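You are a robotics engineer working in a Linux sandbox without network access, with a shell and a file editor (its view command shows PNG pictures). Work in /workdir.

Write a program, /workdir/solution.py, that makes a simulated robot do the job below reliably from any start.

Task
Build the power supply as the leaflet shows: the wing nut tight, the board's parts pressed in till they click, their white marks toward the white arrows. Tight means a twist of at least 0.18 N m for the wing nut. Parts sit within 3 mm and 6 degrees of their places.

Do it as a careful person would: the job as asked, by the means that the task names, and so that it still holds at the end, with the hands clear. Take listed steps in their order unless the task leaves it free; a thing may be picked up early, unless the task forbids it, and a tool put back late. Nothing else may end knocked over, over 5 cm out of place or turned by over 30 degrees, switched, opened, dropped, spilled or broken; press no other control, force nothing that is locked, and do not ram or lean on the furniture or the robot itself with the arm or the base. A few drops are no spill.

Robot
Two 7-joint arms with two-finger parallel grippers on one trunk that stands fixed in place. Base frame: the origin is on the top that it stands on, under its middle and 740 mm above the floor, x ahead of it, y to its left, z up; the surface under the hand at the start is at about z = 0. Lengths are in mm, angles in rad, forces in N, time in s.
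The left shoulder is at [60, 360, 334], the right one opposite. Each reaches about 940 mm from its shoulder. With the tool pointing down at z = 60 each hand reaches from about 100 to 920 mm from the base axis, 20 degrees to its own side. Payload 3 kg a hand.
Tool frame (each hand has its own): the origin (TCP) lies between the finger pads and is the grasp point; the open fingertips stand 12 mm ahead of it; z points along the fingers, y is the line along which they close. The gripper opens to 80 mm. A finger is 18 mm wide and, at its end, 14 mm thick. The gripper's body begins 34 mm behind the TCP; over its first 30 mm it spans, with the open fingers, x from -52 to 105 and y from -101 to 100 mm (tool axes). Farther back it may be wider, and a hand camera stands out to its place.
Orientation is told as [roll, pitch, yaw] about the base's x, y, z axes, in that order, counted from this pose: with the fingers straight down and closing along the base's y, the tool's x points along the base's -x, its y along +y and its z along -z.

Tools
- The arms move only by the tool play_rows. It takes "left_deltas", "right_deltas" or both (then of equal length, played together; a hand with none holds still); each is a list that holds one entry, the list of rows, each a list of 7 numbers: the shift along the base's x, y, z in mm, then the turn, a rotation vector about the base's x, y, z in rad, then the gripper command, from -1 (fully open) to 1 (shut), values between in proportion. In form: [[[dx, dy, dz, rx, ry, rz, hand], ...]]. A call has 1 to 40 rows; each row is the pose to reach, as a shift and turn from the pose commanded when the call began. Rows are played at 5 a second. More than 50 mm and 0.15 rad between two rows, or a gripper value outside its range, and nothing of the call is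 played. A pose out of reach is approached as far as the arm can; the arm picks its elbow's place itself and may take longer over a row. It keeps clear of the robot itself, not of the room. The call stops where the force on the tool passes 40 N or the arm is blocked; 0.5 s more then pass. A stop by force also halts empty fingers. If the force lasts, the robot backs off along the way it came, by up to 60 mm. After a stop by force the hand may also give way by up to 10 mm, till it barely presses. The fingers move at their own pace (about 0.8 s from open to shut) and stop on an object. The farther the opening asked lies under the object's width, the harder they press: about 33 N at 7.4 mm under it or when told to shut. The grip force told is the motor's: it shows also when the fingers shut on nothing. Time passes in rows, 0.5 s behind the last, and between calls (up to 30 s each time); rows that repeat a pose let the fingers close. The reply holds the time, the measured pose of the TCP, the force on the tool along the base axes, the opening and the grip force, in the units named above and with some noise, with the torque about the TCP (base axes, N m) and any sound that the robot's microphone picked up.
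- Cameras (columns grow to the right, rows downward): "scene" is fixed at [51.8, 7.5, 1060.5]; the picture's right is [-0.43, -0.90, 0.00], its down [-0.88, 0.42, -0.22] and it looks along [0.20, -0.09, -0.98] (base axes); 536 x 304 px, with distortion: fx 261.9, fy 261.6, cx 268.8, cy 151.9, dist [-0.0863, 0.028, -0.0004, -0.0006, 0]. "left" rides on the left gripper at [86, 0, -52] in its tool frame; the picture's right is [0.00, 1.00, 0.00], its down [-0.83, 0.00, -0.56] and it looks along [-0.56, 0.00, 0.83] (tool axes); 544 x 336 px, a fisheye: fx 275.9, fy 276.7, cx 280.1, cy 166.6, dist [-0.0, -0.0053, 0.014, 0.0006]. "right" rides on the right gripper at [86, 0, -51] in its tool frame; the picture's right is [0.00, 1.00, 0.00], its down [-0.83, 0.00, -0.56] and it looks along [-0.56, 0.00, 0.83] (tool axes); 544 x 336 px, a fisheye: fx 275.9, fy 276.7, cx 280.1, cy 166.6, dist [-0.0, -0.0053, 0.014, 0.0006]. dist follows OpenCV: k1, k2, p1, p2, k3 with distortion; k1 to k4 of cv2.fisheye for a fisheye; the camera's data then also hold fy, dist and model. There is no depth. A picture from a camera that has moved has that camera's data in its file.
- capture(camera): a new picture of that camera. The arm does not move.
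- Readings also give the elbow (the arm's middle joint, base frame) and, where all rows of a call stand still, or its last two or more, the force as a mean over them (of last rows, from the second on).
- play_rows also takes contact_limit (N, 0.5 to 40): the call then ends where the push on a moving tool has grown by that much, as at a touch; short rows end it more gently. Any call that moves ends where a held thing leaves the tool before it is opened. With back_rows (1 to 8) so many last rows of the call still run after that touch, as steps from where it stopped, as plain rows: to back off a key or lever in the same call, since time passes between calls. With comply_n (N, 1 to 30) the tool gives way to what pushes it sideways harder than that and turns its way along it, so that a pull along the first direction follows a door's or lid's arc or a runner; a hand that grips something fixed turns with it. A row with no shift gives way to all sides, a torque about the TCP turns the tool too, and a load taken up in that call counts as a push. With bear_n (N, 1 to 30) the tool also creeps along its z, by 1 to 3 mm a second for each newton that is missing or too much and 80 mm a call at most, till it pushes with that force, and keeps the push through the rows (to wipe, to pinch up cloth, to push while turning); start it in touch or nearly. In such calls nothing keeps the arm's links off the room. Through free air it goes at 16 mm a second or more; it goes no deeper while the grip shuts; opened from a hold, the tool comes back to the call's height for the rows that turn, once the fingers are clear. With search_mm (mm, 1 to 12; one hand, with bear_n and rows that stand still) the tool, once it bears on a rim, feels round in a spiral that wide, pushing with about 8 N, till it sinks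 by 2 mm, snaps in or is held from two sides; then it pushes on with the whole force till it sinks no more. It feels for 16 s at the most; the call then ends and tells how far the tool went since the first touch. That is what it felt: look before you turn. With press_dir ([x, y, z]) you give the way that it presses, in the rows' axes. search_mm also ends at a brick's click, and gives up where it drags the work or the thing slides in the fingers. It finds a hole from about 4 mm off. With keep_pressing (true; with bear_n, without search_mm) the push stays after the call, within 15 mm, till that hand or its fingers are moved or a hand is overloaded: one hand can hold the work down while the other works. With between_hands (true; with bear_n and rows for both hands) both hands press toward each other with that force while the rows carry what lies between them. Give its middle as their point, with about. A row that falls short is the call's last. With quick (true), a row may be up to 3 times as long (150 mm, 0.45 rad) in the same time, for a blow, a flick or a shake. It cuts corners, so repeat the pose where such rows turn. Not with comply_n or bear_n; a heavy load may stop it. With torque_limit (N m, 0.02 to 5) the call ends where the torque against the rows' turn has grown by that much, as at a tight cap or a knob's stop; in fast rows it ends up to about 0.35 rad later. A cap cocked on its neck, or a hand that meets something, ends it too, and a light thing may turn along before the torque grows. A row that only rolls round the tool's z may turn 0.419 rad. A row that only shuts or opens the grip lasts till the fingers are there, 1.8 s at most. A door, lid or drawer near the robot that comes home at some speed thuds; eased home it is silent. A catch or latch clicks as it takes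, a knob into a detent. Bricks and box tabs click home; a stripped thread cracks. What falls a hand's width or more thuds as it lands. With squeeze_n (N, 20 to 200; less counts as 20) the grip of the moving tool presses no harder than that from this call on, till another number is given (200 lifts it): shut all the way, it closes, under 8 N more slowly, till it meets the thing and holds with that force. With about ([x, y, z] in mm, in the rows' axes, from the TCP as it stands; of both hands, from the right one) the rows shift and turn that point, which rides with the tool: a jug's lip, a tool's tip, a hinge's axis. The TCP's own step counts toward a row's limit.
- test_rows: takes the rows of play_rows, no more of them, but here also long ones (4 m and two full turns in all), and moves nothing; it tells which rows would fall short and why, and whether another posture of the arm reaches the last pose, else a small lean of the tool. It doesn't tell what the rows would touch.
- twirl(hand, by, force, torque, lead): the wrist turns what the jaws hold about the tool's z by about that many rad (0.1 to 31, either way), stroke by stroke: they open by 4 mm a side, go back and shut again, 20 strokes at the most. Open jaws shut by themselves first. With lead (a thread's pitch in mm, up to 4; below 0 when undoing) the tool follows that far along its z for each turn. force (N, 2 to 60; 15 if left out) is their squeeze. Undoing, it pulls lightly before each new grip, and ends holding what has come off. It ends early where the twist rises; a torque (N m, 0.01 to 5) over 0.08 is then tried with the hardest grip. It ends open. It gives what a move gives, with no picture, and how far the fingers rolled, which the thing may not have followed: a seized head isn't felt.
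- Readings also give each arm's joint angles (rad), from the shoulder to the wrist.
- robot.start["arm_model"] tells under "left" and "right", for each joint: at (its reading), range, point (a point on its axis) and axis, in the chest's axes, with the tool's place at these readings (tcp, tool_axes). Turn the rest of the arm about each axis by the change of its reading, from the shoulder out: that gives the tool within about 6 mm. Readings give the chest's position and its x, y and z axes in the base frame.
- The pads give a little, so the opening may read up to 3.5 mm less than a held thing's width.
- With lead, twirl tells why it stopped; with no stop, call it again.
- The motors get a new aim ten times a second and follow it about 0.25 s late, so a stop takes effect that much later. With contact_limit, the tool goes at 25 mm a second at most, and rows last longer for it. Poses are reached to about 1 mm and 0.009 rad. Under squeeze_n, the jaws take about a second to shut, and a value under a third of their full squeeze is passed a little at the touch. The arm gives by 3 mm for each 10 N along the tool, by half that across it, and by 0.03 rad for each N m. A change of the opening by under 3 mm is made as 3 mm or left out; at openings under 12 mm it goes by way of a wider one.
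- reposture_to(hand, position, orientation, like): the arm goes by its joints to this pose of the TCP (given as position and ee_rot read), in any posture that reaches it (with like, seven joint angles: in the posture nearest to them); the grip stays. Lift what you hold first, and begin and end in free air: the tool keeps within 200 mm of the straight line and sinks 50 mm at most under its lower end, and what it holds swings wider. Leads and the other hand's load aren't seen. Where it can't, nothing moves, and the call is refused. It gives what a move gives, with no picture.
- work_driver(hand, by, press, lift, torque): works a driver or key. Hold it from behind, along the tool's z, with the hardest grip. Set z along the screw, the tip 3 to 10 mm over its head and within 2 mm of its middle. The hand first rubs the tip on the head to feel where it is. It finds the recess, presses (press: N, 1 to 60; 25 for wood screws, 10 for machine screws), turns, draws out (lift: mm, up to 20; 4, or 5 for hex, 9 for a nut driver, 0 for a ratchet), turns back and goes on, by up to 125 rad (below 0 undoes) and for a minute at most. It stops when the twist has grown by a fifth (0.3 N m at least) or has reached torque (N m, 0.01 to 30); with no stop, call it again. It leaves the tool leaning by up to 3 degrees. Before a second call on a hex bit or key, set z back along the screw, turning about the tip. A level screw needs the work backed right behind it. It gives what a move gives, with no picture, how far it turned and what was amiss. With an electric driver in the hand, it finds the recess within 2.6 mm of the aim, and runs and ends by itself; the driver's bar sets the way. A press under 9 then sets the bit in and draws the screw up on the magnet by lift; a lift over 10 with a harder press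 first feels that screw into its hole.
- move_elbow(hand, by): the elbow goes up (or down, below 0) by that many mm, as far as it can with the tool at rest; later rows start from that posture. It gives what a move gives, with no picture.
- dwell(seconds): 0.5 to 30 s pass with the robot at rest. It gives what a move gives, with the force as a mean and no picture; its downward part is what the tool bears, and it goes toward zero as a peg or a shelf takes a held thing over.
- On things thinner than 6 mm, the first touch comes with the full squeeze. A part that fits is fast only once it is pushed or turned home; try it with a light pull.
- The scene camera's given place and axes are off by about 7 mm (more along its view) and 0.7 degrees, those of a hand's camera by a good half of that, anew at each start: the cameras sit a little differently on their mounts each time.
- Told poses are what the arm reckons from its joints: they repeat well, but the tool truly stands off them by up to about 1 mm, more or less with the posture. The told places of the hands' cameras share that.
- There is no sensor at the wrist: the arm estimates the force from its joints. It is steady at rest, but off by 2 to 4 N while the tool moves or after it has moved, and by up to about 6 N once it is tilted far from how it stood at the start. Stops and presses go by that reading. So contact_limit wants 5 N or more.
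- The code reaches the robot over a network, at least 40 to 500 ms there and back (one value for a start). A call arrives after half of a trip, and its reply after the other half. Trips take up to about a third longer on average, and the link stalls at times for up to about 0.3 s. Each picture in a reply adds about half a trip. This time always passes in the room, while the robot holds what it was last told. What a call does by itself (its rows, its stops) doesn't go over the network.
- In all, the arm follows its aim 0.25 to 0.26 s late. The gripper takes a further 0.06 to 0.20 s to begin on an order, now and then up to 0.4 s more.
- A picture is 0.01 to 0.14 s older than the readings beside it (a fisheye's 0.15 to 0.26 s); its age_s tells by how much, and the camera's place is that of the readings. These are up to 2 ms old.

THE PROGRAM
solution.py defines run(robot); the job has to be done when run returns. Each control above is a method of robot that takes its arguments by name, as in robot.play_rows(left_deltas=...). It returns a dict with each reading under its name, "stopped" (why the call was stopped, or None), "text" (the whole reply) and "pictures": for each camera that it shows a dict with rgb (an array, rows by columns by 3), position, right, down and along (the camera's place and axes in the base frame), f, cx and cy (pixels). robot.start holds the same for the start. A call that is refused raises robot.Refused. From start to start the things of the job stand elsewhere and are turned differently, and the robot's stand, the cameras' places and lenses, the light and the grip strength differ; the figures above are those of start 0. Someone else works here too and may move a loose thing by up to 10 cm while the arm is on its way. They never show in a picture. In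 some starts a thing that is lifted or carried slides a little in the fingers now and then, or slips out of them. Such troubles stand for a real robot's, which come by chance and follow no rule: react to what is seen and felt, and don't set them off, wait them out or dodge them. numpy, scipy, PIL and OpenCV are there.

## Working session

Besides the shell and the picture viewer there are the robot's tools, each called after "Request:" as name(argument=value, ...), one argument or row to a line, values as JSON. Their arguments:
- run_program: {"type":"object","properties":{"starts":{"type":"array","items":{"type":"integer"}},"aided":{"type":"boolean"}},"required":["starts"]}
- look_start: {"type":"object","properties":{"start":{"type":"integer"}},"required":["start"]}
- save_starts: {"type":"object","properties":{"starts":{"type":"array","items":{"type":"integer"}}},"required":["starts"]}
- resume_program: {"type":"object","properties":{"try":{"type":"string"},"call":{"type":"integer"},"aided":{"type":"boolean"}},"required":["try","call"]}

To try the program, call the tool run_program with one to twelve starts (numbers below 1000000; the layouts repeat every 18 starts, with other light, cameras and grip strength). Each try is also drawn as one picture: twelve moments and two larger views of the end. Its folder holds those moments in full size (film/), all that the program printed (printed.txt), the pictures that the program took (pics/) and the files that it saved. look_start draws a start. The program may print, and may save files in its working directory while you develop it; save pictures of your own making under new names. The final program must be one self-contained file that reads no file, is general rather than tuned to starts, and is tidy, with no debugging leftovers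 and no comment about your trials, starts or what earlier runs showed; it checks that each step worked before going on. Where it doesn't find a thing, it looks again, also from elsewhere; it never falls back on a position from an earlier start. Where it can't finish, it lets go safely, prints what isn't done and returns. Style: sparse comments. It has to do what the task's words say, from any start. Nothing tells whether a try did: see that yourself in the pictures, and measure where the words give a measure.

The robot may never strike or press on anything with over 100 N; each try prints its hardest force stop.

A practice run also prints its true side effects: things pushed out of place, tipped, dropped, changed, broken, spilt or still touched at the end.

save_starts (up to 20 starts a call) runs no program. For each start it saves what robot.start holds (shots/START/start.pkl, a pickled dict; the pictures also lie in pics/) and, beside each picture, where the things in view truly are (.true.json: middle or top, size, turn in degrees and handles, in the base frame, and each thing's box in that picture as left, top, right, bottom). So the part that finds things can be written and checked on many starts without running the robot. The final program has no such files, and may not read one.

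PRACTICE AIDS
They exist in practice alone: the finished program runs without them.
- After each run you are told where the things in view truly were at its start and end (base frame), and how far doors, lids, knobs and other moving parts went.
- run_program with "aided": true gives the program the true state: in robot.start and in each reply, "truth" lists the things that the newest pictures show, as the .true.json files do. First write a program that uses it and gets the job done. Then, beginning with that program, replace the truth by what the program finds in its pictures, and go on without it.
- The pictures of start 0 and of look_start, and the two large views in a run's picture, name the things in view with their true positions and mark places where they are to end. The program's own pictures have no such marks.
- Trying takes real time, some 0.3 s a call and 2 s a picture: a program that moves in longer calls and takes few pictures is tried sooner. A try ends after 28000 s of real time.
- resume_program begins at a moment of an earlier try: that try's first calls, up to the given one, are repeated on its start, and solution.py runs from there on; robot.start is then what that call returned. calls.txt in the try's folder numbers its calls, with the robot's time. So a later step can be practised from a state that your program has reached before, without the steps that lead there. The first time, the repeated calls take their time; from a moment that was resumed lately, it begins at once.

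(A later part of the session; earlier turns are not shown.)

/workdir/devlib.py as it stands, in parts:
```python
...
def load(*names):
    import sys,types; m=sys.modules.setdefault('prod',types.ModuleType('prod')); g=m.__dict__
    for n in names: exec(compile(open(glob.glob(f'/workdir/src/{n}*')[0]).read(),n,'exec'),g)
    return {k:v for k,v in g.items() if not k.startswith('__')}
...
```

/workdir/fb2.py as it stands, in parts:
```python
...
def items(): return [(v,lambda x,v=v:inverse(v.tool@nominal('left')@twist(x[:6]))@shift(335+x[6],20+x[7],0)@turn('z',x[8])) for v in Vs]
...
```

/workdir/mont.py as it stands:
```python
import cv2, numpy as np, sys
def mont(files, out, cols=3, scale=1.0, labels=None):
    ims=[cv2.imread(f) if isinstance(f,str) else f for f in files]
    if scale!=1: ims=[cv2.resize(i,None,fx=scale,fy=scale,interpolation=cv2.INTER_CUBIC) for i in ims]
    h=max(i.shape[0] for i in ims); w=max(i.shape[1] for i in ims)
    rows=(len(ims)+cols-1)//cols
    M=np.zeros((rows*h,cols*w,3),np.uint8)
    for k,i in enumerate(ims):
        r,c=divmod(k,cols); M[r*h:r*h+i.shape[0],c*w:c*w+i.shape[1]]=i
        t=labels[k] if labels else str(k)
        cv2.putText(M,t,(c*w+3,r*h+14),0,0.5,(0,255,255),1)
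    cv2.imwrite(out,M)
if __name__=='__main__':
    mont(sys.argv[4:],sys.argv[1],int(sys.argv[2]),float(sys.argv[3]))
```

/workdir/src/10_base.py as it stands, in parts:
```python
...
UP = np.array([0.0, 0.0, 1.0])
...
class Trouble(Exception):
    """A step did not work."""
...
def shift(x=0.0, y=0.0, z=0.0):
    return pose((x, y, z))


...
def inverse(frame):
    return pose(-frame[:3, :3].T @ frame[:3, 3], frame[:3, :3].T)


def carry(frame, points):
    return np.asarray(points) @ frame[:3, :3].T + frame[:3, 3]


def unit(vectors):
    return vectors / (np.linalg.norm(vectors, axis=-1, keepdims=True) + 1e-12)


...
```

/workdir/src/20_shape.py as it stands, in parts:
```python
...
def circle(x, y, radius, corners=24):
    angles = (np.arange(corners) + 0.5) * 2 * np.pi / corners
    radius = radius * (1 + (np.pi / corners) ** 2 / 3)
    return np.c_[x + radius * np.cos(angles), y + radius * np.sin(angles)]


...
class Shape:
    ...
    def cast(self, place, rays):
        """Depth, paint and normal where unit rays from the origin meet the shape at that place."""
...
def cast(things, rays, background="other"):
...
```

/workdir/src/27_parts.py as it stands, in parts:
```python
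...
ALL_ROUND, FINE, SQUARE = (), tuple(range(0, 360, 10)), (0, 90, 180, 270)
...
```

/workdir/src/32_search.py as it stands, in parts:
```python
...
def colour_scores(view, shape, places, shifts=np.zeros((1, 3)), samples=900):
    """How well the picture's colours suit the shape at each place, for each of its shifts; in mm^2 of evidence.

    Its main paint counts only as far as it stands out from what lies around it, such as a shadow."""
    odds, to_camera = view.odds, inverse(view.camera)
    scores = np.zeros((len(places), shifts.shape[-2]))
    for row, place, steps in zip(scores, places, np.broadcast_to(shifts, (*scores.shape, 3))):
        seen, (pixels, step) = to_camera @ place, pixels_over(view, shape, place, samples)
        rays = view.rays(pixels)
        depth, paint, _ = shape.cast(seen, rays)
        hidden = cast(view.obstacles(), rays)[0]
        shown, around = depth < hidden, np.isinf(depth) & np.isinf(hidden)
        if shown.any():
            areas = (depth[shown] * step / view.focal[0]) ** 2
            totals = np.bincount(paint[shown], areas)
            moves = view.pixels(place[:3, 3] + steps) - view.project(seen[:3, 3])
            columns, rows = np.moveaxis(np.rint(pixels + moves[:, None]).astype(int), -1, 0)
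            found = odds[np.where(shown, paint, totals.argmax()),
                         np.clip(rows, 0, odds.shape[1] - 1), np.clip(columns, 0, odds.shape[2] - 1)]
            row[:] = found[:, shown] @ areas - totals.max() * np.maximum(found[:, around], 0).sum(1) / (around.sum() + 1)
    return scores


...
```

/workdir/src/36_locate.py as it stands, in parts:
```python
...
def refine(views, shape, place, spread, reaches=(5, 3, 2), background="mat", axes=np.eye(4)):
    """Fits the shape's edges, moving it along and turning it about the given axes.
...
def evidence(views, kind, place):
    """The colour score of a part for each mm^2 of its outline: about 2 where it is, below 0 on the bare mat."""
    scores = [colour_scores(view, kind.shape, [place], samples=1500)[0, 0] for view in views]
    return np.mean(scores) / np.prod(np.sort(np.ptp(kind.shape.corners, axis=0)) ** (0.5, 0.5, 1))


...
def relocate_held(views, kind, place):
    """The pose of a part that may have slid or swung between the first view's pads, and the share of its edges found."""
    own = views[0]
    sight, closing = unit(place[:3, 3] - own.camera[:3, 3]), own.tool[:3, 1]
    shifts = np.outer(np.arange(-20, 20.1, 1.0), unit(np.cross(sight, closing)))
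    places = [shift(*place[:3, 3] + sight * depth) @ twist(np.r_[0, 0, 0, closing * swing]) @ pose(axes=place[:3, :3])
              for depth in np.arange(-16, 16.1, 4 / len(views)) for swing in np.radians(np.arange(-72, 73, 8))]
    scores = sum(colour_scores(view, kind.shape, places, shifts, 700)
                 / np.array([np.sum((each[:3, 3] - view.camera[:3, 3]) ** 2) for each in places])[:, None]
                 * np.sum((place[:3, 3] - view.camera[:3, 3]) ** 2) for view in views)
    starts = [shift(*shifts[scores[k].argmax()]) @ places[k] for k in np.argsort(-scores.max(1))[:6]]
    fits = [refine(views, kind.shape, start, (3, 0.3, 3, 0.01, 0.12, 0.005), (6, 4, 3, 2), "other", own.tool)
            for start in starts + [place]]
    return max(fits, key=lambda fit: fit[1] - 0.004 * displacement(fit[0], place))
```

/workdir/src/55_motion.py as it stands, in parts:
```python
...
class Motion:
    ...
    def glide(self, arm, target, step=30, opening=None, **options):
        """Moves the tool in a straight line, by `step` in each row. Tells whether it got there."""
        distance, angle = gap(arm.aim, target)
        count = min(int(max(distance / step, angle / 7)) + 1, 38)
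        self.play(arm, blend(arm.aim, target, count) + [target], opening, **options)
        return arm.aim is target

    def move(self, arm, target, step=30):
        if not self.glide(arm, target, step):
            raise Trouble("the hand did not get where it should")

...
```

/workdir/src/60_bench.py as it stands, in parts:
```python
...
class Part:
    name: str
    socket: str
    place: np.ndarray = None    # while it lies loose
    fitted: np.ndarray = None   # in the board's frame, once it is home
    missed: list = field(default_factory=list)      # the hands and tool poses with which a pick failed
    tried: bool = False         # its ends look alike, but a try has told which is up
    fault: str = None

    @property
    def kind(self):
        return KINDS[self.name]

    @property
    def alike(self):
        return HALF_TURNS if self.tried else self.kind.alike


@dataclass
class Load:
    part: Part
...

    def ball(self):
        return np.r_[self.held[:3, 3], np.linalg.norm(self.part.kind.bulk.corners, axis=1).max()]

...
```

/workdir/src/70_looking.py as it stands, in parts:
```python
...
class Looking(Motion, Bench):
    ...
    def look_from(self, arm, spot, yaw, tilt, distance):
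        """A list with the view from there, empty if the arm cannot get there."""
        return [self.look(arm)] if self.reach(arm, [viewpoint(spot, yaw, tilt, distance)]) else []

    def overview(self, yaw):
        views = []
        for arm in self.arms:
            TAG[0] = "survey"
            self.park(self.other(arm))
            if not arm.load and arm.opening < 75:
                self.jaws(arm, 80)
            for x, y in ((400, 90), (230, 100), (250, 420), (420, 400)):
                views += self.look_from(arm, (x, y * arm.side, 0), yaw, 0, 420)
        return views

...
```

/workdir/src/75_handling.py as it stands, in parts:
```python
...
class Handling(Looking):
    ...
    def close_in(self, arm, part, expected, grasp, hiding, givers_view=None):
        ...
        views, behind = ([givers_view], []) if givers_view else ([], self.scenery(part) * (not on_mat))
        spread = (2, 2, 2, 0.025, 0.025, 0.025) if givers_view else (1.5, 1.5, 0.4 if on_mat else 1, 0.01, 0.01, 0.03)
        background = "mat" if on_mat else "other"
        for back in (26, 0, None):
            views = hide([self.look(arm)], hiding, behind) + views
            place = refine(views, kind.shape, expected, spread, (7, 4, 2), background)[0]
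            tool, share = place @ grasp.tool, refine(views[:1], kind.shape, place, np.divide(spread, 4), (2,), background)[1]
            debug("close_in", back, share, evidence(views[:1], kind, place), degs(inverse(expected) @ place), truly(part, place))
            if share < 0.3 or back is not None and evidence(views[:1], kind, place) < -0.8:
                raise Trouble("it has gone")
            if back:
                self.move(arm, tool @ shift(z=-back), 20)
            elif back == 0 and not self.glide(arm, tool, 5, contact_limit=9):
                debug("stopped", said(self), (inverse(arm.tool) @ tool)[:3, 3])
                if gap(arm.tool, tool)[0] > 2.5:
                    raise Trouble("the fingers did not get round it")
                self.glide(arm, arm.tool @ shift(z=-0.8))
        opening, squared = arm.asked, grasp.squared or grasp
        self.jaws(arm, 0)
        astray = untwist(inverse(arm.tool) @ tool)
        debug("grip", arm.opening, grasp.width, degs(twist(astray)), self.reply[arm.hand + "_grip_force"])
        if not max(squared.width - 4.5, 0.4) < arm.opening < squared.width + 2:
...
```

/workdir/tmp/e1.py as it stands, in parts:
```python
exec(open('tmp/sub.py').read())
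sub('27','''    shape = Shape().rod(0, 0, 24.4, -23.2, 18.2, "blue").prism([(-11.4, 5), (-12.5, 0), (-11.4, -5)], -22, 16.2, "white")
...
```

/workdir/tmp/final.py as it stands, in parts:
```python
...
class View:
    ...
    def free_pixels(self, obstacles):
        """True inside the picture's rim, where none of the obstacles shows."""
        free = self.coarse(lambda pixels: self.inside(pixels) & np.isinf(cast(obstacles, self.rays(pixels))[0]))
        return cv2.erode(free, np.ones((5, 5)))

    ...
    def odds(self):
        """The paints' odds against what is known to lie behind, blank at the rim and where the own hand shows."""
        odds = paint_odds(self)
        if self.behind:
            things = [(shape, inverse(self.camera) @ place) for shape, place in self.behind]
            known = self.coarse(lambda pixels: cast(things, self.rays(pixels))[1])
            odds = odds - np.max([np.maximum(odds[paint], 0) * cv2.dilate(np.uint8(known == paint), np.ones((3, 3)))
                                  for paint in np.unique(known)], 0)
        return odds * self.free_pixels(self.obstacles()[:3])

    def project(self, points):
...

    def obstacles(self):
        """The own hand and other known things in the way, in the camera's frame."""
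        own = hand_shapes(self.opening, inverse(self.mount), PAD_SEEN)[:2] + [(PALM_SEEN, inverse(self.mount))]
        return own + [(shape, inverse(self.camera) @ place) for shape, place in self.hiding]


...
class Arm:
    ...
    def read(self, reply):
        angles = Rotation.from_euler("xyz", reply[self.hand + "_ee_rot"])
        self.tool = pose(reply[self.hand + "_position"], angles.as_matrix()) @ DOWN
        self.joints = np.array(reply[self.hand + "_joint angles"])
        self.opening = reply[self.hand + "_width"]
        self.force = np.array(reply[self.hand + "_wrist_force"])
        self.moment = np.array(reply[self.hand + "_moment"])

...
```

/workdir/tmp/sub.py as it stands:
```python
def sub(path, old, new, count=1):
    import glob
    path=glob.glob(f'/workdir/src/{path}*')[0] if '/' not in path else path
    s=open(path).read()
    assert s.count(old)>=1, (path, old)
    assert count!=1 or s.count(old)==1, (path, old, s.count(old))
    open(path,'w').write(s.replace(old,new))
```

```bash
cd /workdir && cat src/38_survey.py | sed -n 95,200p; head -30 runs/030_start28/dbg.txt | cut -c1-200; tail -22 runs/030_start28/dbg.txt | cut -c1-200; ls runs/030_start28 runs/030_start28/pics | head -20; sed -n 70,104p src/45_grasp.py
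```

```text
    score, place = match([(filled, [(0, 0, 52, 230, 2), (0, 0, 90, 268, -1)])], range(-90, 90, 2))
    debug("holder", score)
    if score < 4000:
        return None
    views = best_views(views, place[:3, 3], 3)
    place = max((place @ turned for turned in HALF_TURNS),
                key=lambda each: sum(colour_scores(view, HOLDER, [each], samples=2500)[0, 0] for view in views))
    return refine(views, HOLDER, place, (4, 4, 0.5, 0.002, 0.002, 0.03))[0]


def resting_poses(kind, spot, rests):
    """The poses in which a part can lie at a spot."""
    poses = []
    for rest in rests:
        level = abs(rest[2, 2]) > 0.99
        yaws = [0] if level and (kind.round or len(kind.spins) > 4) else range(0, 360, 15)
        spins = [0] if level else kind.spins[::max(len(kind.spins) // 4, 1)]
        poses += [set_down(kind.shape, spot, turn("z", yaw) @ rest @ turn("z", spin)) for yaw in yaws for spin in spins]
    return poses


def overlap(kind, place, spot):
    """The share that a patch and the part's footprint have in common."""
    def covered(points):
        return np.min([kind.bulk.distance(place, np.c_[points, np.full(len(points), z)]) for z in (3, 8)], 0) < 2.5

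    common = covered(spot).sum()
    return common / (len(spot) + covered(place[:2, 3] + CELL * grid(*[np.arange(-14, 15)] * 2)).sum() - common)


def find_parts(views, kinds, doubtful):
    """A pose or None for each of the kinds, from the patches on the mat that nothing known explains.

    With `doubtful`, unusual poses and poor matches count too."""
    spots = [spot for spot in patches(filled_map(views, 6) > 0.6, 90) if len(spot) * CELL ** 2 < 9000][:24]
    scores, places = np.zeros((len(kinds), len(spots))), {}
    for column, spot in enumerate(spots):
        near = best_views(views, np.r_[spot.mean(0), 8], 2)
        reach = max(7, np.ptp(spot, axis=0).max() / 4)
        shifts = grid(*[np.linspace(-reach, reach, 9)] * 2, [0])
        for row, kind in enumerate(kinds):
            if (id(kind), column) not in places:
                poses = resting_poses(kind, spot.mean(0), kind.rests if doubtful else kind.rests[:1])
                score, place = best_places(near, kind, poses, shifts, 1, 200)[0]
                score *= overlap(kind, place, spot) ** 2
                if score > 30:
                    score *= refine(near, kind.shape, place, (2, 2, 1, 0.03, 0.03, 0.15), (3, 2, 1))[1]
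                places[id(kind), column] = score, place
            scores[row, column] = max(places[id(kind), column][0], 0)
    found = [None] * len(kinds)
    for row, column in zip(*linear_sum_assignment(np.sqrt(scores), maximize=True)):
        debug(row, spots[column].mean(0), scores[row, column], np.sort(scores[row])[-2:], np.sort(scores[:, column])[-2:])
        if scores[row, column] > (3 if doubtful else 30):
            found[row] = places[id(kinds[row]), column][1]
    return found


def changed_pixels(view, earlier, moved):
    """The pixels that differ from an earlier view from about the same place, soft shadows aside.

    `moved` takes the board from where it is to where it was."""
    def features(rgb):
        shade, warm, cool = log_colour(cv2.GaussianBlur(rgb, (0, 0), 0.8) + 6)
        return np.dstack([(shade - cv2.GaussianBlur(shade, (0, 0), 10)) / 0.3, warm / 0.15, cool / 0.15])

    height, width = view.rgb.shape[:2]
    rays = view.rays(grid(np.arange(width), np.arange(height))) @ view.camera[:3, :3].T
    points = view.camera[:3, 3] + rays * (PCB_TOP - view.camera[2, 3]) / np.minimum(rays[:, 2:], -0.1)
    before = features(sample(earlier.rgb, earlier.pixels(carry(moved, points)).reshape(height, width, 2)))
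    now = features(view.rgb)
    return np.min([np.sum((now - np.roll(before, step, (0, 1))) ** 2, 2) for step in grid([-1, 0, 1], [-1, 0, 1])], 0) > 1


def new_spots(views, earlier, board, earlier_board, count):
    """The places where most has changed since the earlier views, the clearest first. Those near the board count more."""
    twins = {view: old for view in views for old in earlier
             if old.hand == view.hand and max(gap(old.camera, view.camera)) < 10}
    masks = {view: changed_pixels(view, old, earlier_board @ inverse(board)) for view, old in twins.items()}
    heights, spots = (8, 18, 28, 38, 50), []
    maps = [bench_map(masks, masks.get, height) for height in heights]
    maps = np.array([cv2.GaussianBlur(each, (0, 0), 8 / CELL) - cv2.GaussianBlur(each, (0, 0), 40 / CELL) for each in maps])
    maps *= 0.5 ** (BOARD_BULK.distance(board, grid(BENCH_X, BENCH_Y, [5])).reshape(maps.shape[1:]).clip(0) / 200)
    while len(spots) < count and maps.max() > 0.08:
        level, row, column = np.unravel_index(maps.argmax(), maps.shape)
        spots.append(np.array([BENCH_X[column], BENCH_Y[row], heights[level]]))
        debug("new spot", spots[-1], maps.max())
        maps[:, np.hypot(*np.meshgrid(BENCH_X - BENCH_X[column], BENCH_Y - BENCH_Y[row])) < 40] = 0
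    return spots


def best_views(views, spot, count):
    """The views that show the spot unhidden and largest."""
    def worth(view):
        around = spot + 14 * grid([-1, 0, 1], [-1, 0, 1], [0])
        seen = carry(inverse(view.camera), around)
        distance = np.linalg.norm(seen, axis=1)
        free = view.inside(view.project(seen)) & (cast(view.obstacles(), unit(seen))[0] > distance)
        return free.mean() ** 2 / distance.mean()

    worths = [worth(view) for view in views]
    return [views[k] for k in np.argsort(worths)[::-1][:count] if worths[k] >= 0.35 * max(worths)]
  . board 48414.58
  . leaflet 40180.7
  . holder 9616.01
  . mount [0.92, 0.96, 0.93, 0.94, 0.8]
  . mount [0.92, 0.96, 0.94, 0.94, 0.95]
  . mount [0.92, 0.96, 0.94, 0.94, 0.95]
  . mount [0.92, 0.95, 0.87, 0.91, 0.89]
  . mount [0.92, 0.95, 0.88, 0.92, 0.89]
  . mount [0.92, 0.95, 0.88, 0.92, 0.89]
  . board 51528.93
  . leaflet 41659.5
  . holder 10213.95
  . card 1.26
  . 0 [286.89 242.09] 2982.91 [   0.   2982.91] [ 921.13 2982.91]
  . 1 [305.65 341.05] 828.51 [  0.   828.51] [ 52.42 828.51]
  . 2 [457.58  49.98] 2600.57 [ 921.13 2600.57] [  26.16 2600.57]
  . 4 [ 142.63 -122.65] 849.01 [ 849.01 1016.89] [849.01 849.01]
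  . 5 [ 435.57 -298.62] 1016.89 [ 849.01 1016.89] [1016.89 1016.89]
  . 6 [ 405.14 -243.33] 703.06 [136.21 703.06] [150.71 703.06]
  . 7 [ 502.08 -272.92] 110.02 [ 23.28 110.02] [  0.   110.02]
  . 8 [ 239.3  -235.63] 356.56 [ 52.42 356.56] [ 25.62 356.56]
  . 9 [ 446.94 -168.98] 330.51 [150.71 330.51] [  0.   330.51]
  . 10 [ 450.8  -509.11] 750.32 [  0.   750.32] [  0.   750.32]
  . == seat 39 94.5
  . locate [(2.03, 0.97, 0)]
  . inspect seat 2 0.97 3.39 [288.85 242.94   7.41] 0.41 (array([-0.15, -0.06, -0.59]), 62.0, 0)
  . choice left (0, 90, 0) 5.17 2.19
  . plan plan_fitting left (0, 90, 0) [-0. -0.  9.] 1.44 33.4
  . close_in 26 0.94 3.4 [-0.24  0.16  0.01 -0.34 -0.1   0.07] (array([-0.39,  0.11, -0.58]), 62.0, 0)
  . close_in 0 0.95 2.96 [ 0.26 -0.3   0.89  0.12 -0.26  0.05] (array([ 0.11, -0.36,  0.3 ]), 62.0, 0)
  . close_in None 0.92 2.04 [-0.61 -0.62  1.02  0.09 -0.07  0.51] (array([-0.11, -0.21, -0.26]), 3.0, 0)
  . grip 48.8 50 [ 0.36  0.02 -0.64 -0.16  0.09 -0.03] 40.5
  . load 48.8 0.88 0.88  [-0.06 -0.29 -0.01] 0.52 [-0.47 -0.29  0.3 ] 0.54 (array([ 0.  , -0.17, -0.05]), 3.0, 1)
  . load 48.8 0.94 0.94  [-0.06 -0.03  0.1 ] 0.06 [-0.59 -0.01  0.5 ] 0.07 (array([-0.25, -0.46, -0.36]), -25.0, 0)
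  . board 0.91 [ 0.51 -0.07 -0.3  -0.03  0.05  0.11]
  . load 48.8 0.92 0.92  [-0.03  0.01  0.04] 0.03 [-0.34  0.02  0.27] 0.03 (array([-0.02, -0.66,  0.21]), -25.0, 0)
  . board 0.89 [-0.65 -0.1   0.23  0.04 -0.09 -0.13]
  . touch 1.34 [ 0.18 -0.06] [-1.2 -0.3  0.8] ["stopped in row 16 (left hand): the force on the tool changed by as much as was asked; the commanded pose now lies on the row's line, as far along as t"]
  . board 0.9 [ 0.04 -0.08 -0.38 -0.05 -0.04 -0.01]
  . fitted 0.8 0.46 0.64 [ 0.32 -0.33  0.   -0.04 -0.33 -0.55] (array([ 0.23,  0.33, -1.5 ]), -25.0, 0)
  . == nut 110 410.8
  . board 52704.63
  . leaflet 41705.11
  . holder 10464.96
  . card 1.38
  . new spot [297. -15.  18.] 0.11
  . new spot [300.  27.   8.] 0.08
  . locate [(0.14, 0.49, 111), (0.18, 0.47, 102), (0.12, 0.37, 64), (0.18, 0.41, 109), (0.24, 0.47, 68), (0.17, 0.51, 127), (0.28, 0.57, 79), (0.25, 0.52, 112), (0.2, 0.44, 96)]
  . locate [(0.04, 0.53, 65), (0.15, 0.38, 89), (0.13, 0.45, 9), (0.03, 0.4, 170), (0.23, 0.53, 24), (0.23, 0.47, 72), (0.07, 0.38, 21), (0.03, 0.44, 51), (0.2, 0.43, 48)]
  . inspect nut 2 0.57 -0.32 [300.5   20.92  27.38] 79.25 (array([-309.5 , -196.08,   20.38]), 166.0, 90)
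  . reposture off right None (1.3031325499636233, 0.13367334376249573) [-0.23 -0.    0.23  0.   -0.   -0.   -0.  ] [-0.46  0.02  0.19  1.94 -0.07  1.47 -0.04]
  . board 52596.28
runs/030_start28:
calls.txt
dbg.txt
film
film.png
pics
printed.txt
solution.py

runs/030_start28/pics:
000_left.json
000_left.png
000_right.json
000_right.png
000_scene.json
000_scene.png
007_left.json
007_left.png
009_left.json
009_left.png
    """The pinches of a part at that place that come from above and clear the bench, cheapest first.

    The yaws round a cylinder are counted from `start`."""
    found = []
    for number, pinch in enumerate(kind.pinches):
        base = place @ pinch.frame
        for yaw, tilt in grid(pinch.yaws or np.arange(0, 360, 30) + start, tilts):
            frame = turn("z", yaw) @ turn("y", tilt) @ DOWN
            upward = (base @ frame)[2, :3]
            leaning, slope = np.degrees([np.arccos(np.clip(-upward[2], -1, 1)), np.arcsin(min(abs(upward[1]), 1))])
            if leaning > most_lean or slope > (35 if pinch.yaws else 20):
                continue
            rows = pinch_table(pinch, tilt)
            lowest = (hand_points(pinch.width + 7) @ upward).min()
            rows = rows[base[2, 3] + rows[:, 0] * base[2, 2] - rows[:, 1] * upward[2] + lowest > 0.6]
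            for level, depth, cost in rows[np.unique(rows[:, 0], return_index=True)[1]]:
                found.append(Grasp(pinch.frame @ shift(z=level) @ frame @ shift(z=-depth), pinch.width,
                                   cost + 0.5 * (leaning / 45) ** 2 + (slope / 15) ** 2, (number, yaw, tilt)))
    return sorted(found, key=lambda grasp: grasp.cost)


def hands_apart(lift, finals):
    """The gaps between a hand that holds a part and another in each of the final grasps, all of one width."""
    steps = inverse(lift.tool) @ np.array([final.tool for final in finals])
    back, gaps = np.linalg.inv(steps), np.full(len(finals), 10.0)
    for stride, own_play, their_play in ((13, 0, HANDOVER_PLAY), (1, 0, HANDOVER_PLAY), (1, HANDOVER_PLAY, 0)):
        own, theirs = lift.width + own_play, finals[0].width + their_play
        for frames, moved, fixed in ((steps, theirs, own), (back, own, theirs)):
            clear, points = gaps > 2, hand_points(moved)[::stride]
            points = points[points[:, 2] > -90] @ frames[clear, :3, :3].transpose(0, 2, 1) + frames[clear, None, :3, 3]
            gaps[clear] = np.minimum(gaps[clear], hand_distance(points, fixed).min(1))
    return gaps


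HANDOVER_PLAY = 8
```

```bash
cd /workdir && ls runs/030_start28/pics/*.png | head -14; python - <<'E'
import sys; sys.path.insert(0,'/workdir')
from devlib import *
import json
F=sorted(glob.glob('runs/030_start28/pics/*_left.png'))[1:5]
ims=[]
for f in F:
    im=cv2.imread(f); j=json.load(open(f[:-3]+'json'))
    A=np.array([j['right'],j['down'],j['along']]); p=A@(np.array([610,217,7])-j['position'])
    th=np.arctan2(np.hypot(*p[:2]),p[2]); uv=p[:2]/np.hypot(*p[:2])*th*j['f']+(j['cx'],j['cy'])
    cv2.circle(im,tuple(uv.astype(int).tolist()),22,(255,0,255),1); print(f,j['position'],uv)
    ims.append(cv2.rotate(im,cv2.ROTATE_180))
mont(ims,'tmp/a.png',2)
E
sed -n 1,60p src/38_survey.py; python - <<'E'
import pickle
T=pickle.load(open('tmp/layouts.pkl','rb'))
print(type(T)); 
for s in range(18):
    t=T[s]; t=t if isinstance(t,list) else t['truth'] if 'truth' in t else list(t.values())
    P=[x for x in t if 'centre' in x and max(x['size'])<70]
    print(s,len(P),[ (x['name'].split()[-1],x['centre'][:2]) for x in P if x['centre'][0]>560 or abs(x['centre'][1])>480])
E
```

```text
runs/030_start28/pics/000_left.png
runs/030_start28/pics/000_right.png
runs/030_start28/pics/000_scene.png
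runs/030_start28/pics/007_left.png
runs/030_start28/pics/009_left.png
runs/030_start28/pics/012_left.png
runs/030_start28/pics/014_left.png
runs/030_start28/pics/021_right.png
runs/030_start28/pics/023_right.png
runs/030_start28/pics/025_right.png
runs/030_start28/pics/028_right.png
runs/030_start28/pics/032_right.png
runs/030_start28/pics/034_right.png
runs/030_start28/pics/037_right.png
runs/030_start28/pics/007_left.png [399.7, 89.4, 419.9] [355.58 293.34]
runs/030_start28/pics/009_left.png [229.5, 99.8, 419.7] [340.94 368.66]
runs/030_start28/pics/012_left.png [249.4, 419.5, 419.6] [173.03 355.73]
runs/030_start28/pics/014_left.png [419.3, 399.9, 420.1] [170.41 279.56]

# ---------------------------------------------------------------- finding things on the bench

CELL = 3.0
BENCH_X, BENCH_Y = np.arange(0, 720, CELL), np.arange(-690, 690, CELL)


def white_balance(views):
    """The gains that give the mat, which fills most of the bench, its usual colour."""
    points, colours = grid(np.arange(120, 520, 8.0), np.arange(-520, 520, 8.0), [0]), []
    for view in views:
        pixels = view.pixels(points)
        near = np.linalg.norm(points[:, :2] - view.camera[:2, 3], axis=1) < 330
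        colours.append(sample(view.rgb, pixels[near & view.inside(pixels)]))
    colours = np.vstack(colours)
    blueness = colours[:, 2] / (colours[:, 0] + colours[:, 1] + 12)
    return COLOURS[PAINT["mat"]] / np.median(colours[blueness > np.quantile(blueness, 0.4)], 0)


def bench_map(views, layer, height):
    """The mean of what the views show at that height over the bench, the nearer ones counting more."""
    points = grid(BENCH_X, BENCH_Y, [height])
    total, weights = np.zeros((2, len(points)))
    for view in views:
        sight = points - view.camera[:3, 3]
        pixels = view.pixels(points).astype(np.float32).reshape(len(BENCH_Y), -1, 2)
        value, free = (cv2.remap(image.astype(np.float32), pixels, None, cv2.INTER_LINEAR).ravel()
                       for image in (layer(view), view.free_pixels(view.obstacles())))
        weight = (free > 0.99) * (400 / np.linalg.norm(sight, axis=1)) ** 4
        total, weights = total + weight * value, weights + weight
    return (total / (weights + 0.02)).reshape(len(BENCH_Y), -1)


def patches(marked, least):
    """The bench points of each connected patch of at least that area, the largest first."""
    labels, count = ndimage.label(marked, np.ones((3, 3)))
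    found = [np.argwhere(labels == k + 1) for k in range(count)]
    found = [np.c_[BENCH_X[cells[:, 1]], BENCH_Y[cells[:, 0]]] for cells in found if len(cells) * CELL ** 2 >= least]
    return sorted(found, key=len, reverse=True)


def off_mat(view):
    """The pixels that differ from the mat around them."""
    strange = np.dstack(log_colour(cv2.GaussianBlur(view.rgb, (0, 0), 0.7))) - log_colour(COLOURS[PAINT["mat"]])
    strange = (strange / (0.8, 0.15, 0.15)).astype(np.float32)
    matlike = np.exp(-0.5 * np.sum(strange ** 2, 2, keepdims=True))
    around = cv2.GaussianBlur(np.dstack([matlike * strange, matlike]), (0, 0), 18)
    return np.sum((strange - around[..., :3] / (around[..., 3:] + 0.12)) ** 2, 2) > 1


def filled_map(views, height):
    """Where something stands on the mat."""
    bare = patches(bench_map(views, lambda view: ~off_mat(view), height) > 0.7, 0)[0]
    inside = np.zeros((len(BENCH_Y), len(BENCH_X)), np.uint8)
    cv2.fillConvexPoly(inside, cv2.convexHull(np.rint((bare - (BENCH_X[0], BENCH_Y[0])) / CELL).astype(np.int32)), 1)
    return bench_map(views, off_mat, height) * cv2.erode(inside, np.ones((5, 5)))


def match(layers, yaws):
    """The pose at which weighted rectangles (x, y, dx, dy, weight) collect the most from their maps."""
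<class 'dict'>
0 0 []
1 0 []
2 0 []
3 0 []
4 0 []
5 0 []
6 0 []
7 0 []
8 0 []
9 0 []
10 0 []
11 0 []
12 0 []
13 0 []
14 0 []
15 0 []
16 0 []
17 0 []
```

View /workdir/tmp/a.png

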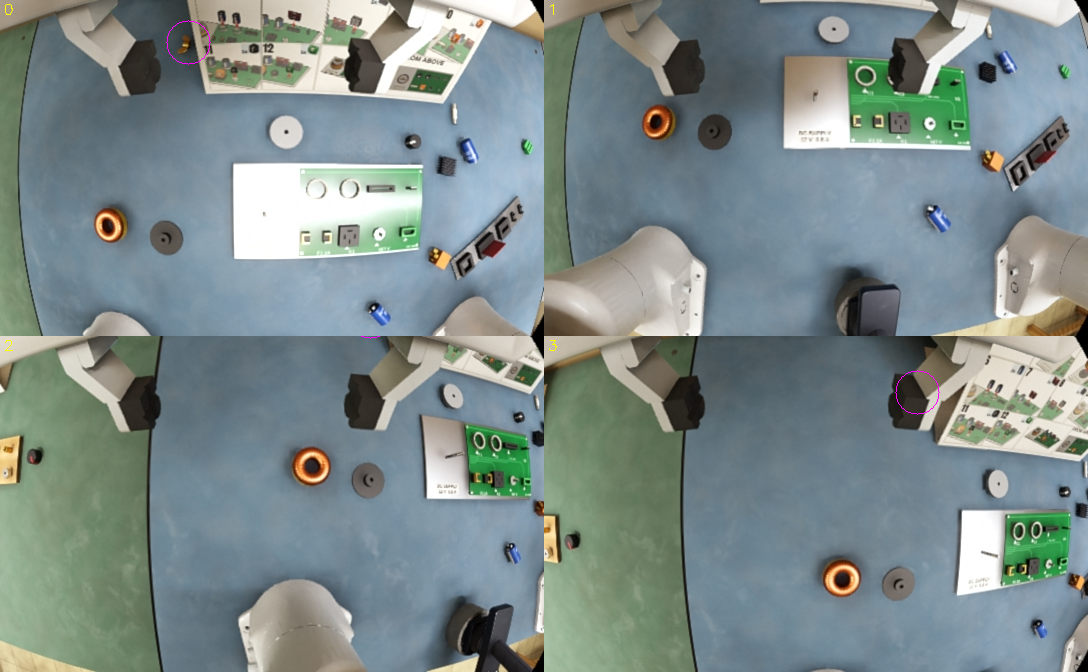

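```bash
cd /workdir && grep -n "LEAFLET" src/25_models.py src/60_bench.py; sed -n 76,92p src/38_survey.py; grep -n "def viewpoint" -A8 src/*.py; python - <<'E'
import pickle
T=pickle.load(open('tmp/layouts.pkl','rb'))
print(list(T[10].items())[:2] if isinstance(T[10],dict) else T[10][:2])
E
sed -n 1,25p tmp/dry.py
```

```text
src/25_models.py:71:LEAFLET_BULK = Shape(15).prism([(-2, 0), (198, 0), (143, 268), (133, 268)], -212, 212, "other", FRONT)
src/25_models.py:72:LEAFLET_SHADE = Shape(1e3).prism([(-6, 0), (260, 0), (143, 280), (120, 280)], -232, 232, "other", FRONT)
src/60_bench.py:109:        things = [(BOARD_BULK, self.board), (LEAFLET_BULK, self.leaflet), (WALL, self.wall)]
    green = bench_map(views, lambda view: view.odds[PAINT["pcb"]] > 0.5, PCB_TOP)
    score, place = match([(filled, [(0, 0, 150, 320, 2), (0, 0, 190, 360, -1)]),
                          (green, [(0, -47, 136, 214, 2), (0, 0, 150, 320, -1)])], range(-180, 180, 4))
    debug("board", score)
    if score < 30000:
        return None
    place = refine(best_views(views, place[:3, 3], 3), BOARD, place, (6, 6, 3, 0.005, 0.005, 0.04), (8, 5, 3))[0]
    return shift(*place[:2, 3]) @ turn("z", heading(place[:, 0]))


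def find_leaflet(views):
    score, place = match([(bench_map(views, off_mat, 0), [(60, 0, 120, 420, 1), (-10, 0, 20, 420, -4),
                                                         (15, 225, 30, 30, -3), (15, -225, 30, 30, -3)])], range(-30, 31))
    debug("leaflet", score)
    return place if score > 15000 else None


src/55_motion.py:253:def viewpoint(spot, yaw, tilt, distance):
src/55_motion.py-254-    """The tool's pose at which the camera looks at the spot, `tilt` degrees off the vertical."""
src/55_motion.py-255-    camera = turn("z", yaw) @ turn("y", 34.2 - tilt) @ DOWN @ pose(axes=TOLD_MOUNT[:3, :3])
src/55_motion.py-256-    return shift(*spot) @ camera @ shift(z=-distance) @ inverse(TOLD_MOUNT)
src/55_motion.py-257-
[('seat', [{'name': 'transformer seat', 'centre': [289.0, 243.0, 8.0], 'size': [58.0, 58.0, 16.0], 'yaw': 62.0, 'tilt': 0, 'foot_top_z': [0.0, 16.0], 'box': [194, 127, 208, 137]}]), ('transformer', [{'name': 'toroid transformer', 'centre': [307.0, 341.0, 14.0], 'size': [58.0, 58.0, 28.0], 'yaw': -161.0, 'tilt': 0, 'foot_top_z': [0.0, 28.0], 'box': [191, 112, 206, 123]}])]
"""kinematic dry run of the install loop with perfect vision"""
import sys,time; sys.path.insert(0,'/workdir')
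import devlib
from devlib import *
globals().update(load('70','75','80'))
import prod
S=pickle.load(open('shots/0/start.pkl','rb')); LAY=pickle.load(open('tmp/layouts.pkl','rb'))
def bench(c,s,rng):
    T={k:list(v) for k,v in LAY[s].items()}; F=lambda t:shift(*t['centre'][:2])@turn('z',t['yaw']+90)
    c.board=F(T['chassis'][0]); c.leaflet=F(T['leaflet'][0])@shift(-96); c.holder=F(T['holder'][0]); c.unsurveyed=False; c.wall=wall_behind(c.board,c.leaflet)
    for p in c.parts:
        t=T[{'toroid':'transformer'}.get(p.name,p.name)].pop()
        if p.name=='card': p.place=c.holder@CARD_SLOT@turn('z',180*rng.integers(2))
        elif t['tilt']<45: p.place=set_down(p.kind.shape,t['centre'],turn('z',t['yaw']+90))
        else: p.place=set_down(p.kind.shape,t['centre'],turn('z',t['yaw']+180*rng.integers(2)+(90 if p.name in('nut','plug') else 0))@ON_FACE@turn('z',rng.choice(p.kind.spins) if p.name in('capacitor','relay') else 0))
class R: start=S
class V: hiding=[]
class Dry(Assembly):
    calls=0; notes=[]
    def reposture(s,arm,j,target=None,splits=1):
        arm.joints=j; arm.tool=arm.aim=arm.tool_at(j) if target is None else target; s.calls+=1; return True
    def play(s,arm,targets,opening=None,**o):
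        if opening is not None: arm.asked=opening; arm.opening=opening or 20
        for t in targets:
            q,g,_=arm.solve(t,arm.joints)
```

```bash
cd /workdir && python - <<'E'
import pickle
T=pickle.load(open('tmp/layouts.pkl','rb'))
for s in range(18):
    l=T[s]['leaflet'][0]['centre']; c=T[s]['chassis'][0]['centre']
    P=[(k,int(x['centre'][0]),int(x['centre'][1]),'rel leaflet front',int(x['centre'][0]-l[0]+96),int(x['centre'][1]-l[1])) for k,v in T[s].items() for x in v if max(x['size'])<70 and (x['centre'][0]>540 or abs(x['centre'][1])>500 or x['centre'][0]<130)]
    print(s,l[:2],T[s]['leaflet'][0]['size'],T[s]['leaflet'][0]['yaw'],P)
E
python - <<'E'
import sys; sys.path.insert(0,'/workdir')
from devlib import *
im=cv2.imread('runs/030_start28/pics/007_left.png'); im=cv2.rotate(im,cv2.ROTATE_180)
a=cv2.resize(im[0:130,130:290],None,fx=4,fy=4,interpolation=cv2.INTER_CUBIC)
s=cv2.imread('runs/030_start28/pics/000_scene.png'); 
mont([a,cv2.resize(s,None,fx=1.5,fy=1.5)],'tmp/a.png',2)
E
```

```text
0 [671.0, -143.0] [420.0, 193.0, 265.0] -88.0 [('sink', 320, -553, 'rel leaflet front', -255, -410), ('fuse', 486, -549, 'rel leaflet front', -89, -406), ('plug', 552, -516, 'rel leaflet front', -23, -373)]
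1 [662.0, 2.0] [420.0, 193.0, 265.0] -89.0 [('nut', 607, 292, 'rel leaflet front', 41, 290), ('capacitor', 607, -318, 'rel leaflet front', 41, -320)]
2 [571.0, 5.0] [420.0, 193.0, 265.0] -89.0 [('capacitor', 104, -224, 'rel leaflet front', -371, -229), ('relay', 325, -534, 'rel leaflet front', -150, -539)]
3 [590.0, -12.0] [420.0, 193.0, 265.0] -92.0 [('disc', 564, 366, 'rel leaflet front', 70, 378), ('capacitor', 546, -396, 'rel leaflet front', 52, -384)]
4 [672.0, 55.0] [420.0, 193.0, 265.0] -90.0 [('sink', 592, -216, 'rel leaflet front', 16, -271)]
5 [662.0, -74.0] [420.0, 193.0, 265.0] -89.0 [('transformer', 634, 255, 'rel leaflet front', 68, 329), ('capacitor', 545, -388, 'rel leaflet front', -21, -314), ('fuse', 294, -508, 'rel leaflet front', -272, -434)]
6 [617.0, -63.0] [420.0, 193.0, 265.0] -89.0 [('capacitor', 436, -535, 'rel leaflet front', -85, -472), ('relay', 357, -592, 'rel leaflet front', -164, -529), ('plug', 254, -530, 'rel leaflet front', -267, -467)]
7 [674.0, 0.0] [420.0, 193.0, 265.0] -90.0 [('knob', 621, -328, 'rel leaflet front', 43, -328)]
8 [559.0, -47.0] [420.0, 193.0, 265.0] -84.0 [('seat', 105, 240, 'rel leaflet front', -358, 287), ('nut', 546, 353, 'rel leaflet front', 83, 400), ('capacitor', 73, -196, 'rel leaflet front', -390, -149)]
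9 [667.0, -59.0] [420.0, 193.0, 265.0] -87.0 [('sink', 209, -532, 'rel leaflet front', -362, -473)]
10 [617.0, -35.0] [420.0, 193.0, 265.0] -90.0 [('nut', 610, 217, 'rel leaflet front', 89, 252), ('plug', 452, -506, 'rel leaflet front', -69, -471)]
11 [562.0, -74.0] [420.0, 193.0, 265.0] -90.0 [('capacitor', 111, -62, 'rel leaflet front', -355, 12), ('capacitor', 122, -153, 'rel leaflet front', -344, -79)]
12 [617.0, -26.0] [420.0, 193.0, 265.0] -92.0 []
13 [527.0, -35.0] [420.0, 193.0, 265.0] -88.0 [('capacitor', 395, -559, 'rel leaflet front', -36, -524), ('plug', 245, -576, 'rel leaflet front', -186, -541)]
14 [579.0, 89.0] [420.0, 193.0, 265.0] -90.0 [('seat', 62, 188, 'rel leaflet front', -421, 99)]
15 [628.0, 118.0] [420.0, 193.0, 265.0] -92.0 [('capacitor', 544, -381, 'rel leaflet front', 12, -499), ('knob', 559, -205, 'rel leaflet front', 27, -323)]
16 [618.0, 96.0] [420.0, 193.0, 265.0] -90.0 [('sink', 554, -196, 'rel leaflet front', 32, -292)]
17 [681.0, -72.0] [420.0, 193.0, 265.0] -90.0 [('seat', 548, 364, 'rel leaflet front', -37, 436), ('capacitor', 580, -485, 'rel leaflet front', -5, -413), ('plug', 541, -240, 'rel leaflet front', -44, -168)]
```

View /workdir/tmp/a.png

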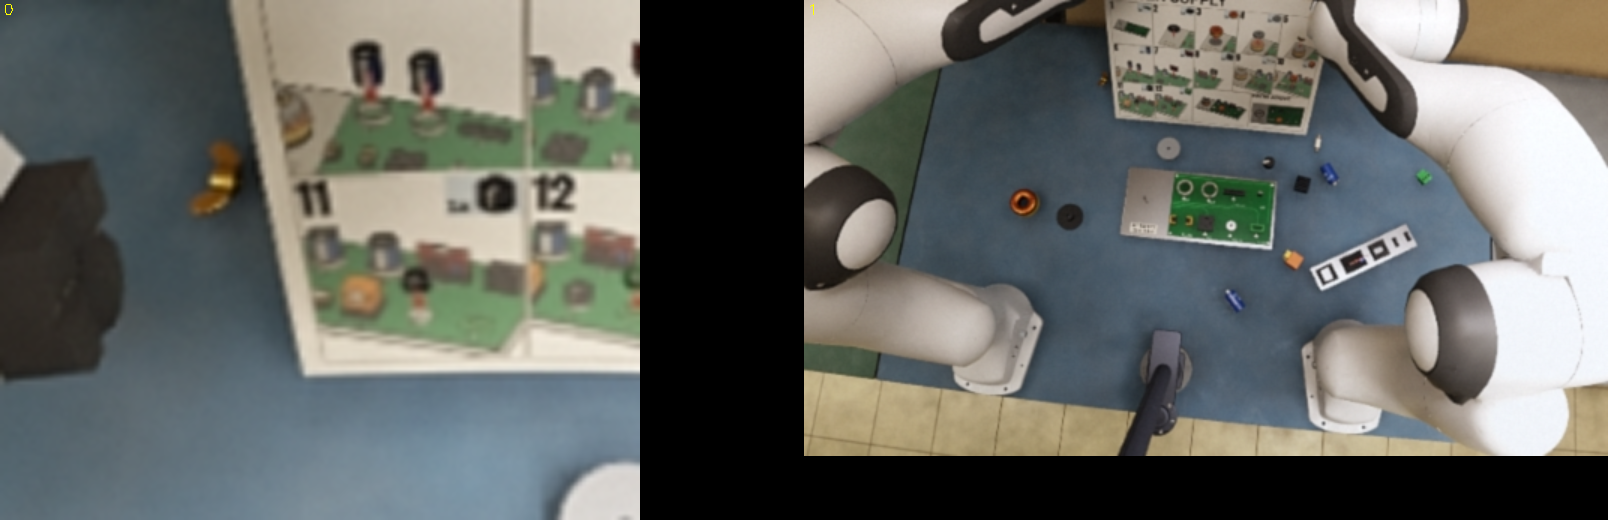

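```bash
cd /workdir && cat > tmp/e2.py <<'E'
exec(open('tmp/sub.py').read())
sub('60','''    def ball(self):
''','''    @property
    def spins_freely(self):
        """Whether it is a round part with a mark, held from above."""
        return self.part.kind.spins is FINE and self.held[2, 2] < -0.9

    @property
    def shows_mark(self):
        return -self.held[0, 0] > self.part.kind.mark_seen

    def ball(self):
''')
sub('36','''    fits = [refine(views, kind.shape, start, (3, 0.3''','''    starts += [shift(*-sag * unit(UP - closing * closing[2])) @ place for sag in (4, 8, 12)]
    fits = [refine(views, kind.shape, start, (3, 0.3''')
sub('30','''        return odds * self.free_pixels(self.obstacles()[:3])
''','''        return (odds * self.free_pixels(self.obstacles()[:3])).astype(np.float16)
''')
sub('30','''    def obstacles(self):
''','''    def hides(self, shape, place):
        """Whether known things stand between the camera and most of the shape."""
        corners = carry(inverse(self.camera) @ place, shape.corners)
        return np.mean(cast(self.obstacles()[3:], unit(corners))[0] < np.linalg.norm(corners, axis=1) - 10) > 0.7

    def obstacles(self):
''')
sub('32','''                         np.clip(rows, 0, odds.shape[1] - 1), np.clip(columns, 0, odds.shape[2] - 1)]
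''','''                         np.clip(rows, 0, odds.shape[1] - 1), np.clip(columns, 0, odds.shape[2] - 1)].astype(np.float32)
''')
sub('75','''            if share < 0.3 or back is not None and evidence(views[:1], kind, place) < -0.8:
                raise Trouble("it has gone")
            if back:
                self.move(arm, tool @ shift(z=-back), 20)
            elif back == 0 and not self.glide(arm, tool, 5, contact_limit=9):
''','''            missing = share < 0.3 or back is not None and evidence(views[:1], kind, place) < -0.8
            if missing and not views[0].hides(kind.shape, place):
                raise Trouble("it has gone")
            if back:
                self.move(arm, tool @ shift(z=-back), 20)
            elif back == 0 and not (self.glide(arm, tool @ shift(z=-2.5), 5, contact_limit=9)
                                    and self.glide(arm, tool, 0.7, contact_limit=9)):
''')
sub('70','''            for x, y in ((400, 90), (230, 100), (250, 420), (420, 400)):
                views += self.look_from(arm, (x, y * arm.side, 0), yaw, 0, 420)
''','''            for x, y, tilt in ((400, 90, 0), (230, 100, 0), (250, 420, 0), (420, 400, 0), (600, 420, 25)):
                views += self.look_from(arm, (x, y * arm.side, 0), yaw, tilt, 420 + 2 * tilt)
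''')
E
python tmp/e2.py; sed -n 195,250p src/55_motion.py; sed -n 108,124p src/60_bench.py; cat exp.py mk.sh; for d in runs/029_* runs/030_*; do grep "fitted" $d/dbg.txt | awk -F, '{print $NF}' | tr -d ')\n'; echo; done
```

```text
            self.glide(arm, shift(z=60) @ arm.aim)
            self.travel(arm, goal)

    def play(self, arm, targets, opening=None, **options):
        """Plays one row for each pose. Gives why the call was stopped, or None."""
        if opening is not None:
            arm.asked = opening
        grip = float(np.clip(1 - arm.asked / 40, -1, 1))
        rows = [[*(target[:3, 3] - arm.aim[:3, 3]).tolist(),
                 *Rotation.from_matrix(target[:3, :3] @ arm.aim[:3, :3].T).as_rotvec().tolist(), grip]
                for target in targets]
        self.call("play_rows", **{arm.hand + "_deltas": [rows]}, **options)
        distance, angle = gap(arm.tool, targets[-1])
        astray = self.reply["stopped"] or "bear_n" in options or distance > 6 or angle > 2
        astray and not options and debug("astray", self.reply["stopped"], distance, angle, arm.joints)
        arm.aim = arm.tool if astray else targets[-1]
        return self.reply["stopped"]

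    def glide(self, arm, target, step=30, opening=None, **options):
        """Moves the tool in a straight line, by `step` in each row. Tells whether it got there."""
        distance, angle = gap(arm.aim, target)
        count = min(int(max(distance / step, angle / 7)) + 1, 38)
        self.play(arm, blend(arm.aim, target, count) + [target], opening, **options)
        return arm.aim is target

    def move(self, arm, target, step=30):
        if not self.glide(arm, target, step):
            raise Trouble("the hand did not get where it should")

    def jaws(self, arm, opening):
        self.play(arm, [arm.aim] * 3, opening)

    def look(self, arm):
        shot = self.robot.capture(camera=arm.hand)
        picture = shot["pictures"][arm.hand]
        tool = pose(arm.tool[:3, 3], camera_pose(picture)[:3, :3] @ TOLD_MOUNT[:3, :3].T)
        view = View(picture, arm.hand, tool, arm.mount, arm.opening, arm.balance)
        record(view, picture, self, shot)
        return view


LINK_MARGIN, BASE_MARGIN = 15, 99
CRAMPED = [(0.3, -0.8, 2.7, 1.8, 0.3), (0.5, 0.3, 2.7, 2.6, -0.25), (1.4, -1.1, 2.7, 1.4, 1.8)]    # for work near the base
SWING = np.array([1.1, 1.1, 1.1, 1.1, 0.8, 0.8, 0.3])
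TOLD_MOUNT = shift(86.5, 0, -51.7) @ turn("y", -34.2) @ turn("z", 90)


def blend(first, last, count):
    turning = Rotation.from_matrix(last[:3, :3] @ first[:3, :3].T).as_rotvec()
    return [pose(first[:3, 3] + (last[:3, 3] - first[:3, 3]) * share,
                 Rotation.from_rotvec(turning * share).as_matrix() @ first[:3, :3])
            for share in np.arange(1, count + 1) / count]


def lineage(node):
    return [] if node is None else [node[0]] + lineage(node[1])
    """The places of the things, and the grasps that they leave room for."""

    def __init__(self):
        self.parts = [Part(*step) for step in STEPS]
        self.board = self.leaflet = self.holder = self.wall = None
        self.unsurveyed = True

    def things(self, but=None):
        if self.leaflet is None:
            return UNKNOWN_ROOM
        things = [(BOARD_BULK, self.board), (LEAFLET_BULK, self.leaflet), (WALL, self.wall)]
        things += [(HOLDER_BULK, self.holder)] * (self.holder is not None) + [(CLUTTER, np.eye(4))] * self.unsurveyed
        places = [(part, part.place if part.fitted is None else self.board @ part.fitted) for part in self.parts]
        return things + [(part.kind.bulk, place) for part, place in places if place is not None and part is not but]

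    def scenery(self, but):
        """The painted things that may show behind a part."""


import traceback
def run(robot):
    t0=time.time(); c=Assembly(robot)
    try: c.build()
    except Exception: print(traceback.format_exc())
    finally:
        save_log(); pickle.dump(state(c),open('state.pkl','wb'))
    print('end',time.time()-t0,time.process_time(),c.reply['time'])
def state(c):
    return dict(board=c.board,leaflet=c.leaflet,holder=c.holder,wall=c.wall,parts=[(p.place,p.fitted) for p in c.parts],arms=[(a.mount,a.balance,a.aim,a.asked,a.load and (c.parts.index(a.load.part),a.load.held,a.load.width)) for a in c.arms])
#!/bin/sh
cd /workdir; cat src/[0-8]*.py "$@" > solution.py; python -c "import solution"
 0 0 0 0 0 0 0 1 0 0 2
 0 0 0 0 0 0 0 0 1 0 0
 0 0 0 0 0 0 0 0 1 0 0
 0 0 0 0 0 2 0 1 0 0 0
 0 0 0 0 0 0 0 0 0 0 0
 0 0 0 0 0 1 0 2 0 0 1
 0 0 0 0 0 0 0 0 4 0 1
 0 0 0 0 0 0 0 0 0 0 1
 0 0 0 0 0 2 0 0 1 0 0
 0 0 0 0 0 2 0 1 0 0 0
 0 0 0 0 0 0 0 2 0 0 1
 0 0 0
 0 0 0 0 0 0
 0 0 0 0 0 0 3 0 0 1 0 0
 0 0 0 0 0 1 0 1 0
 0 0 0 0 0 0 0 45 0 0 1
```

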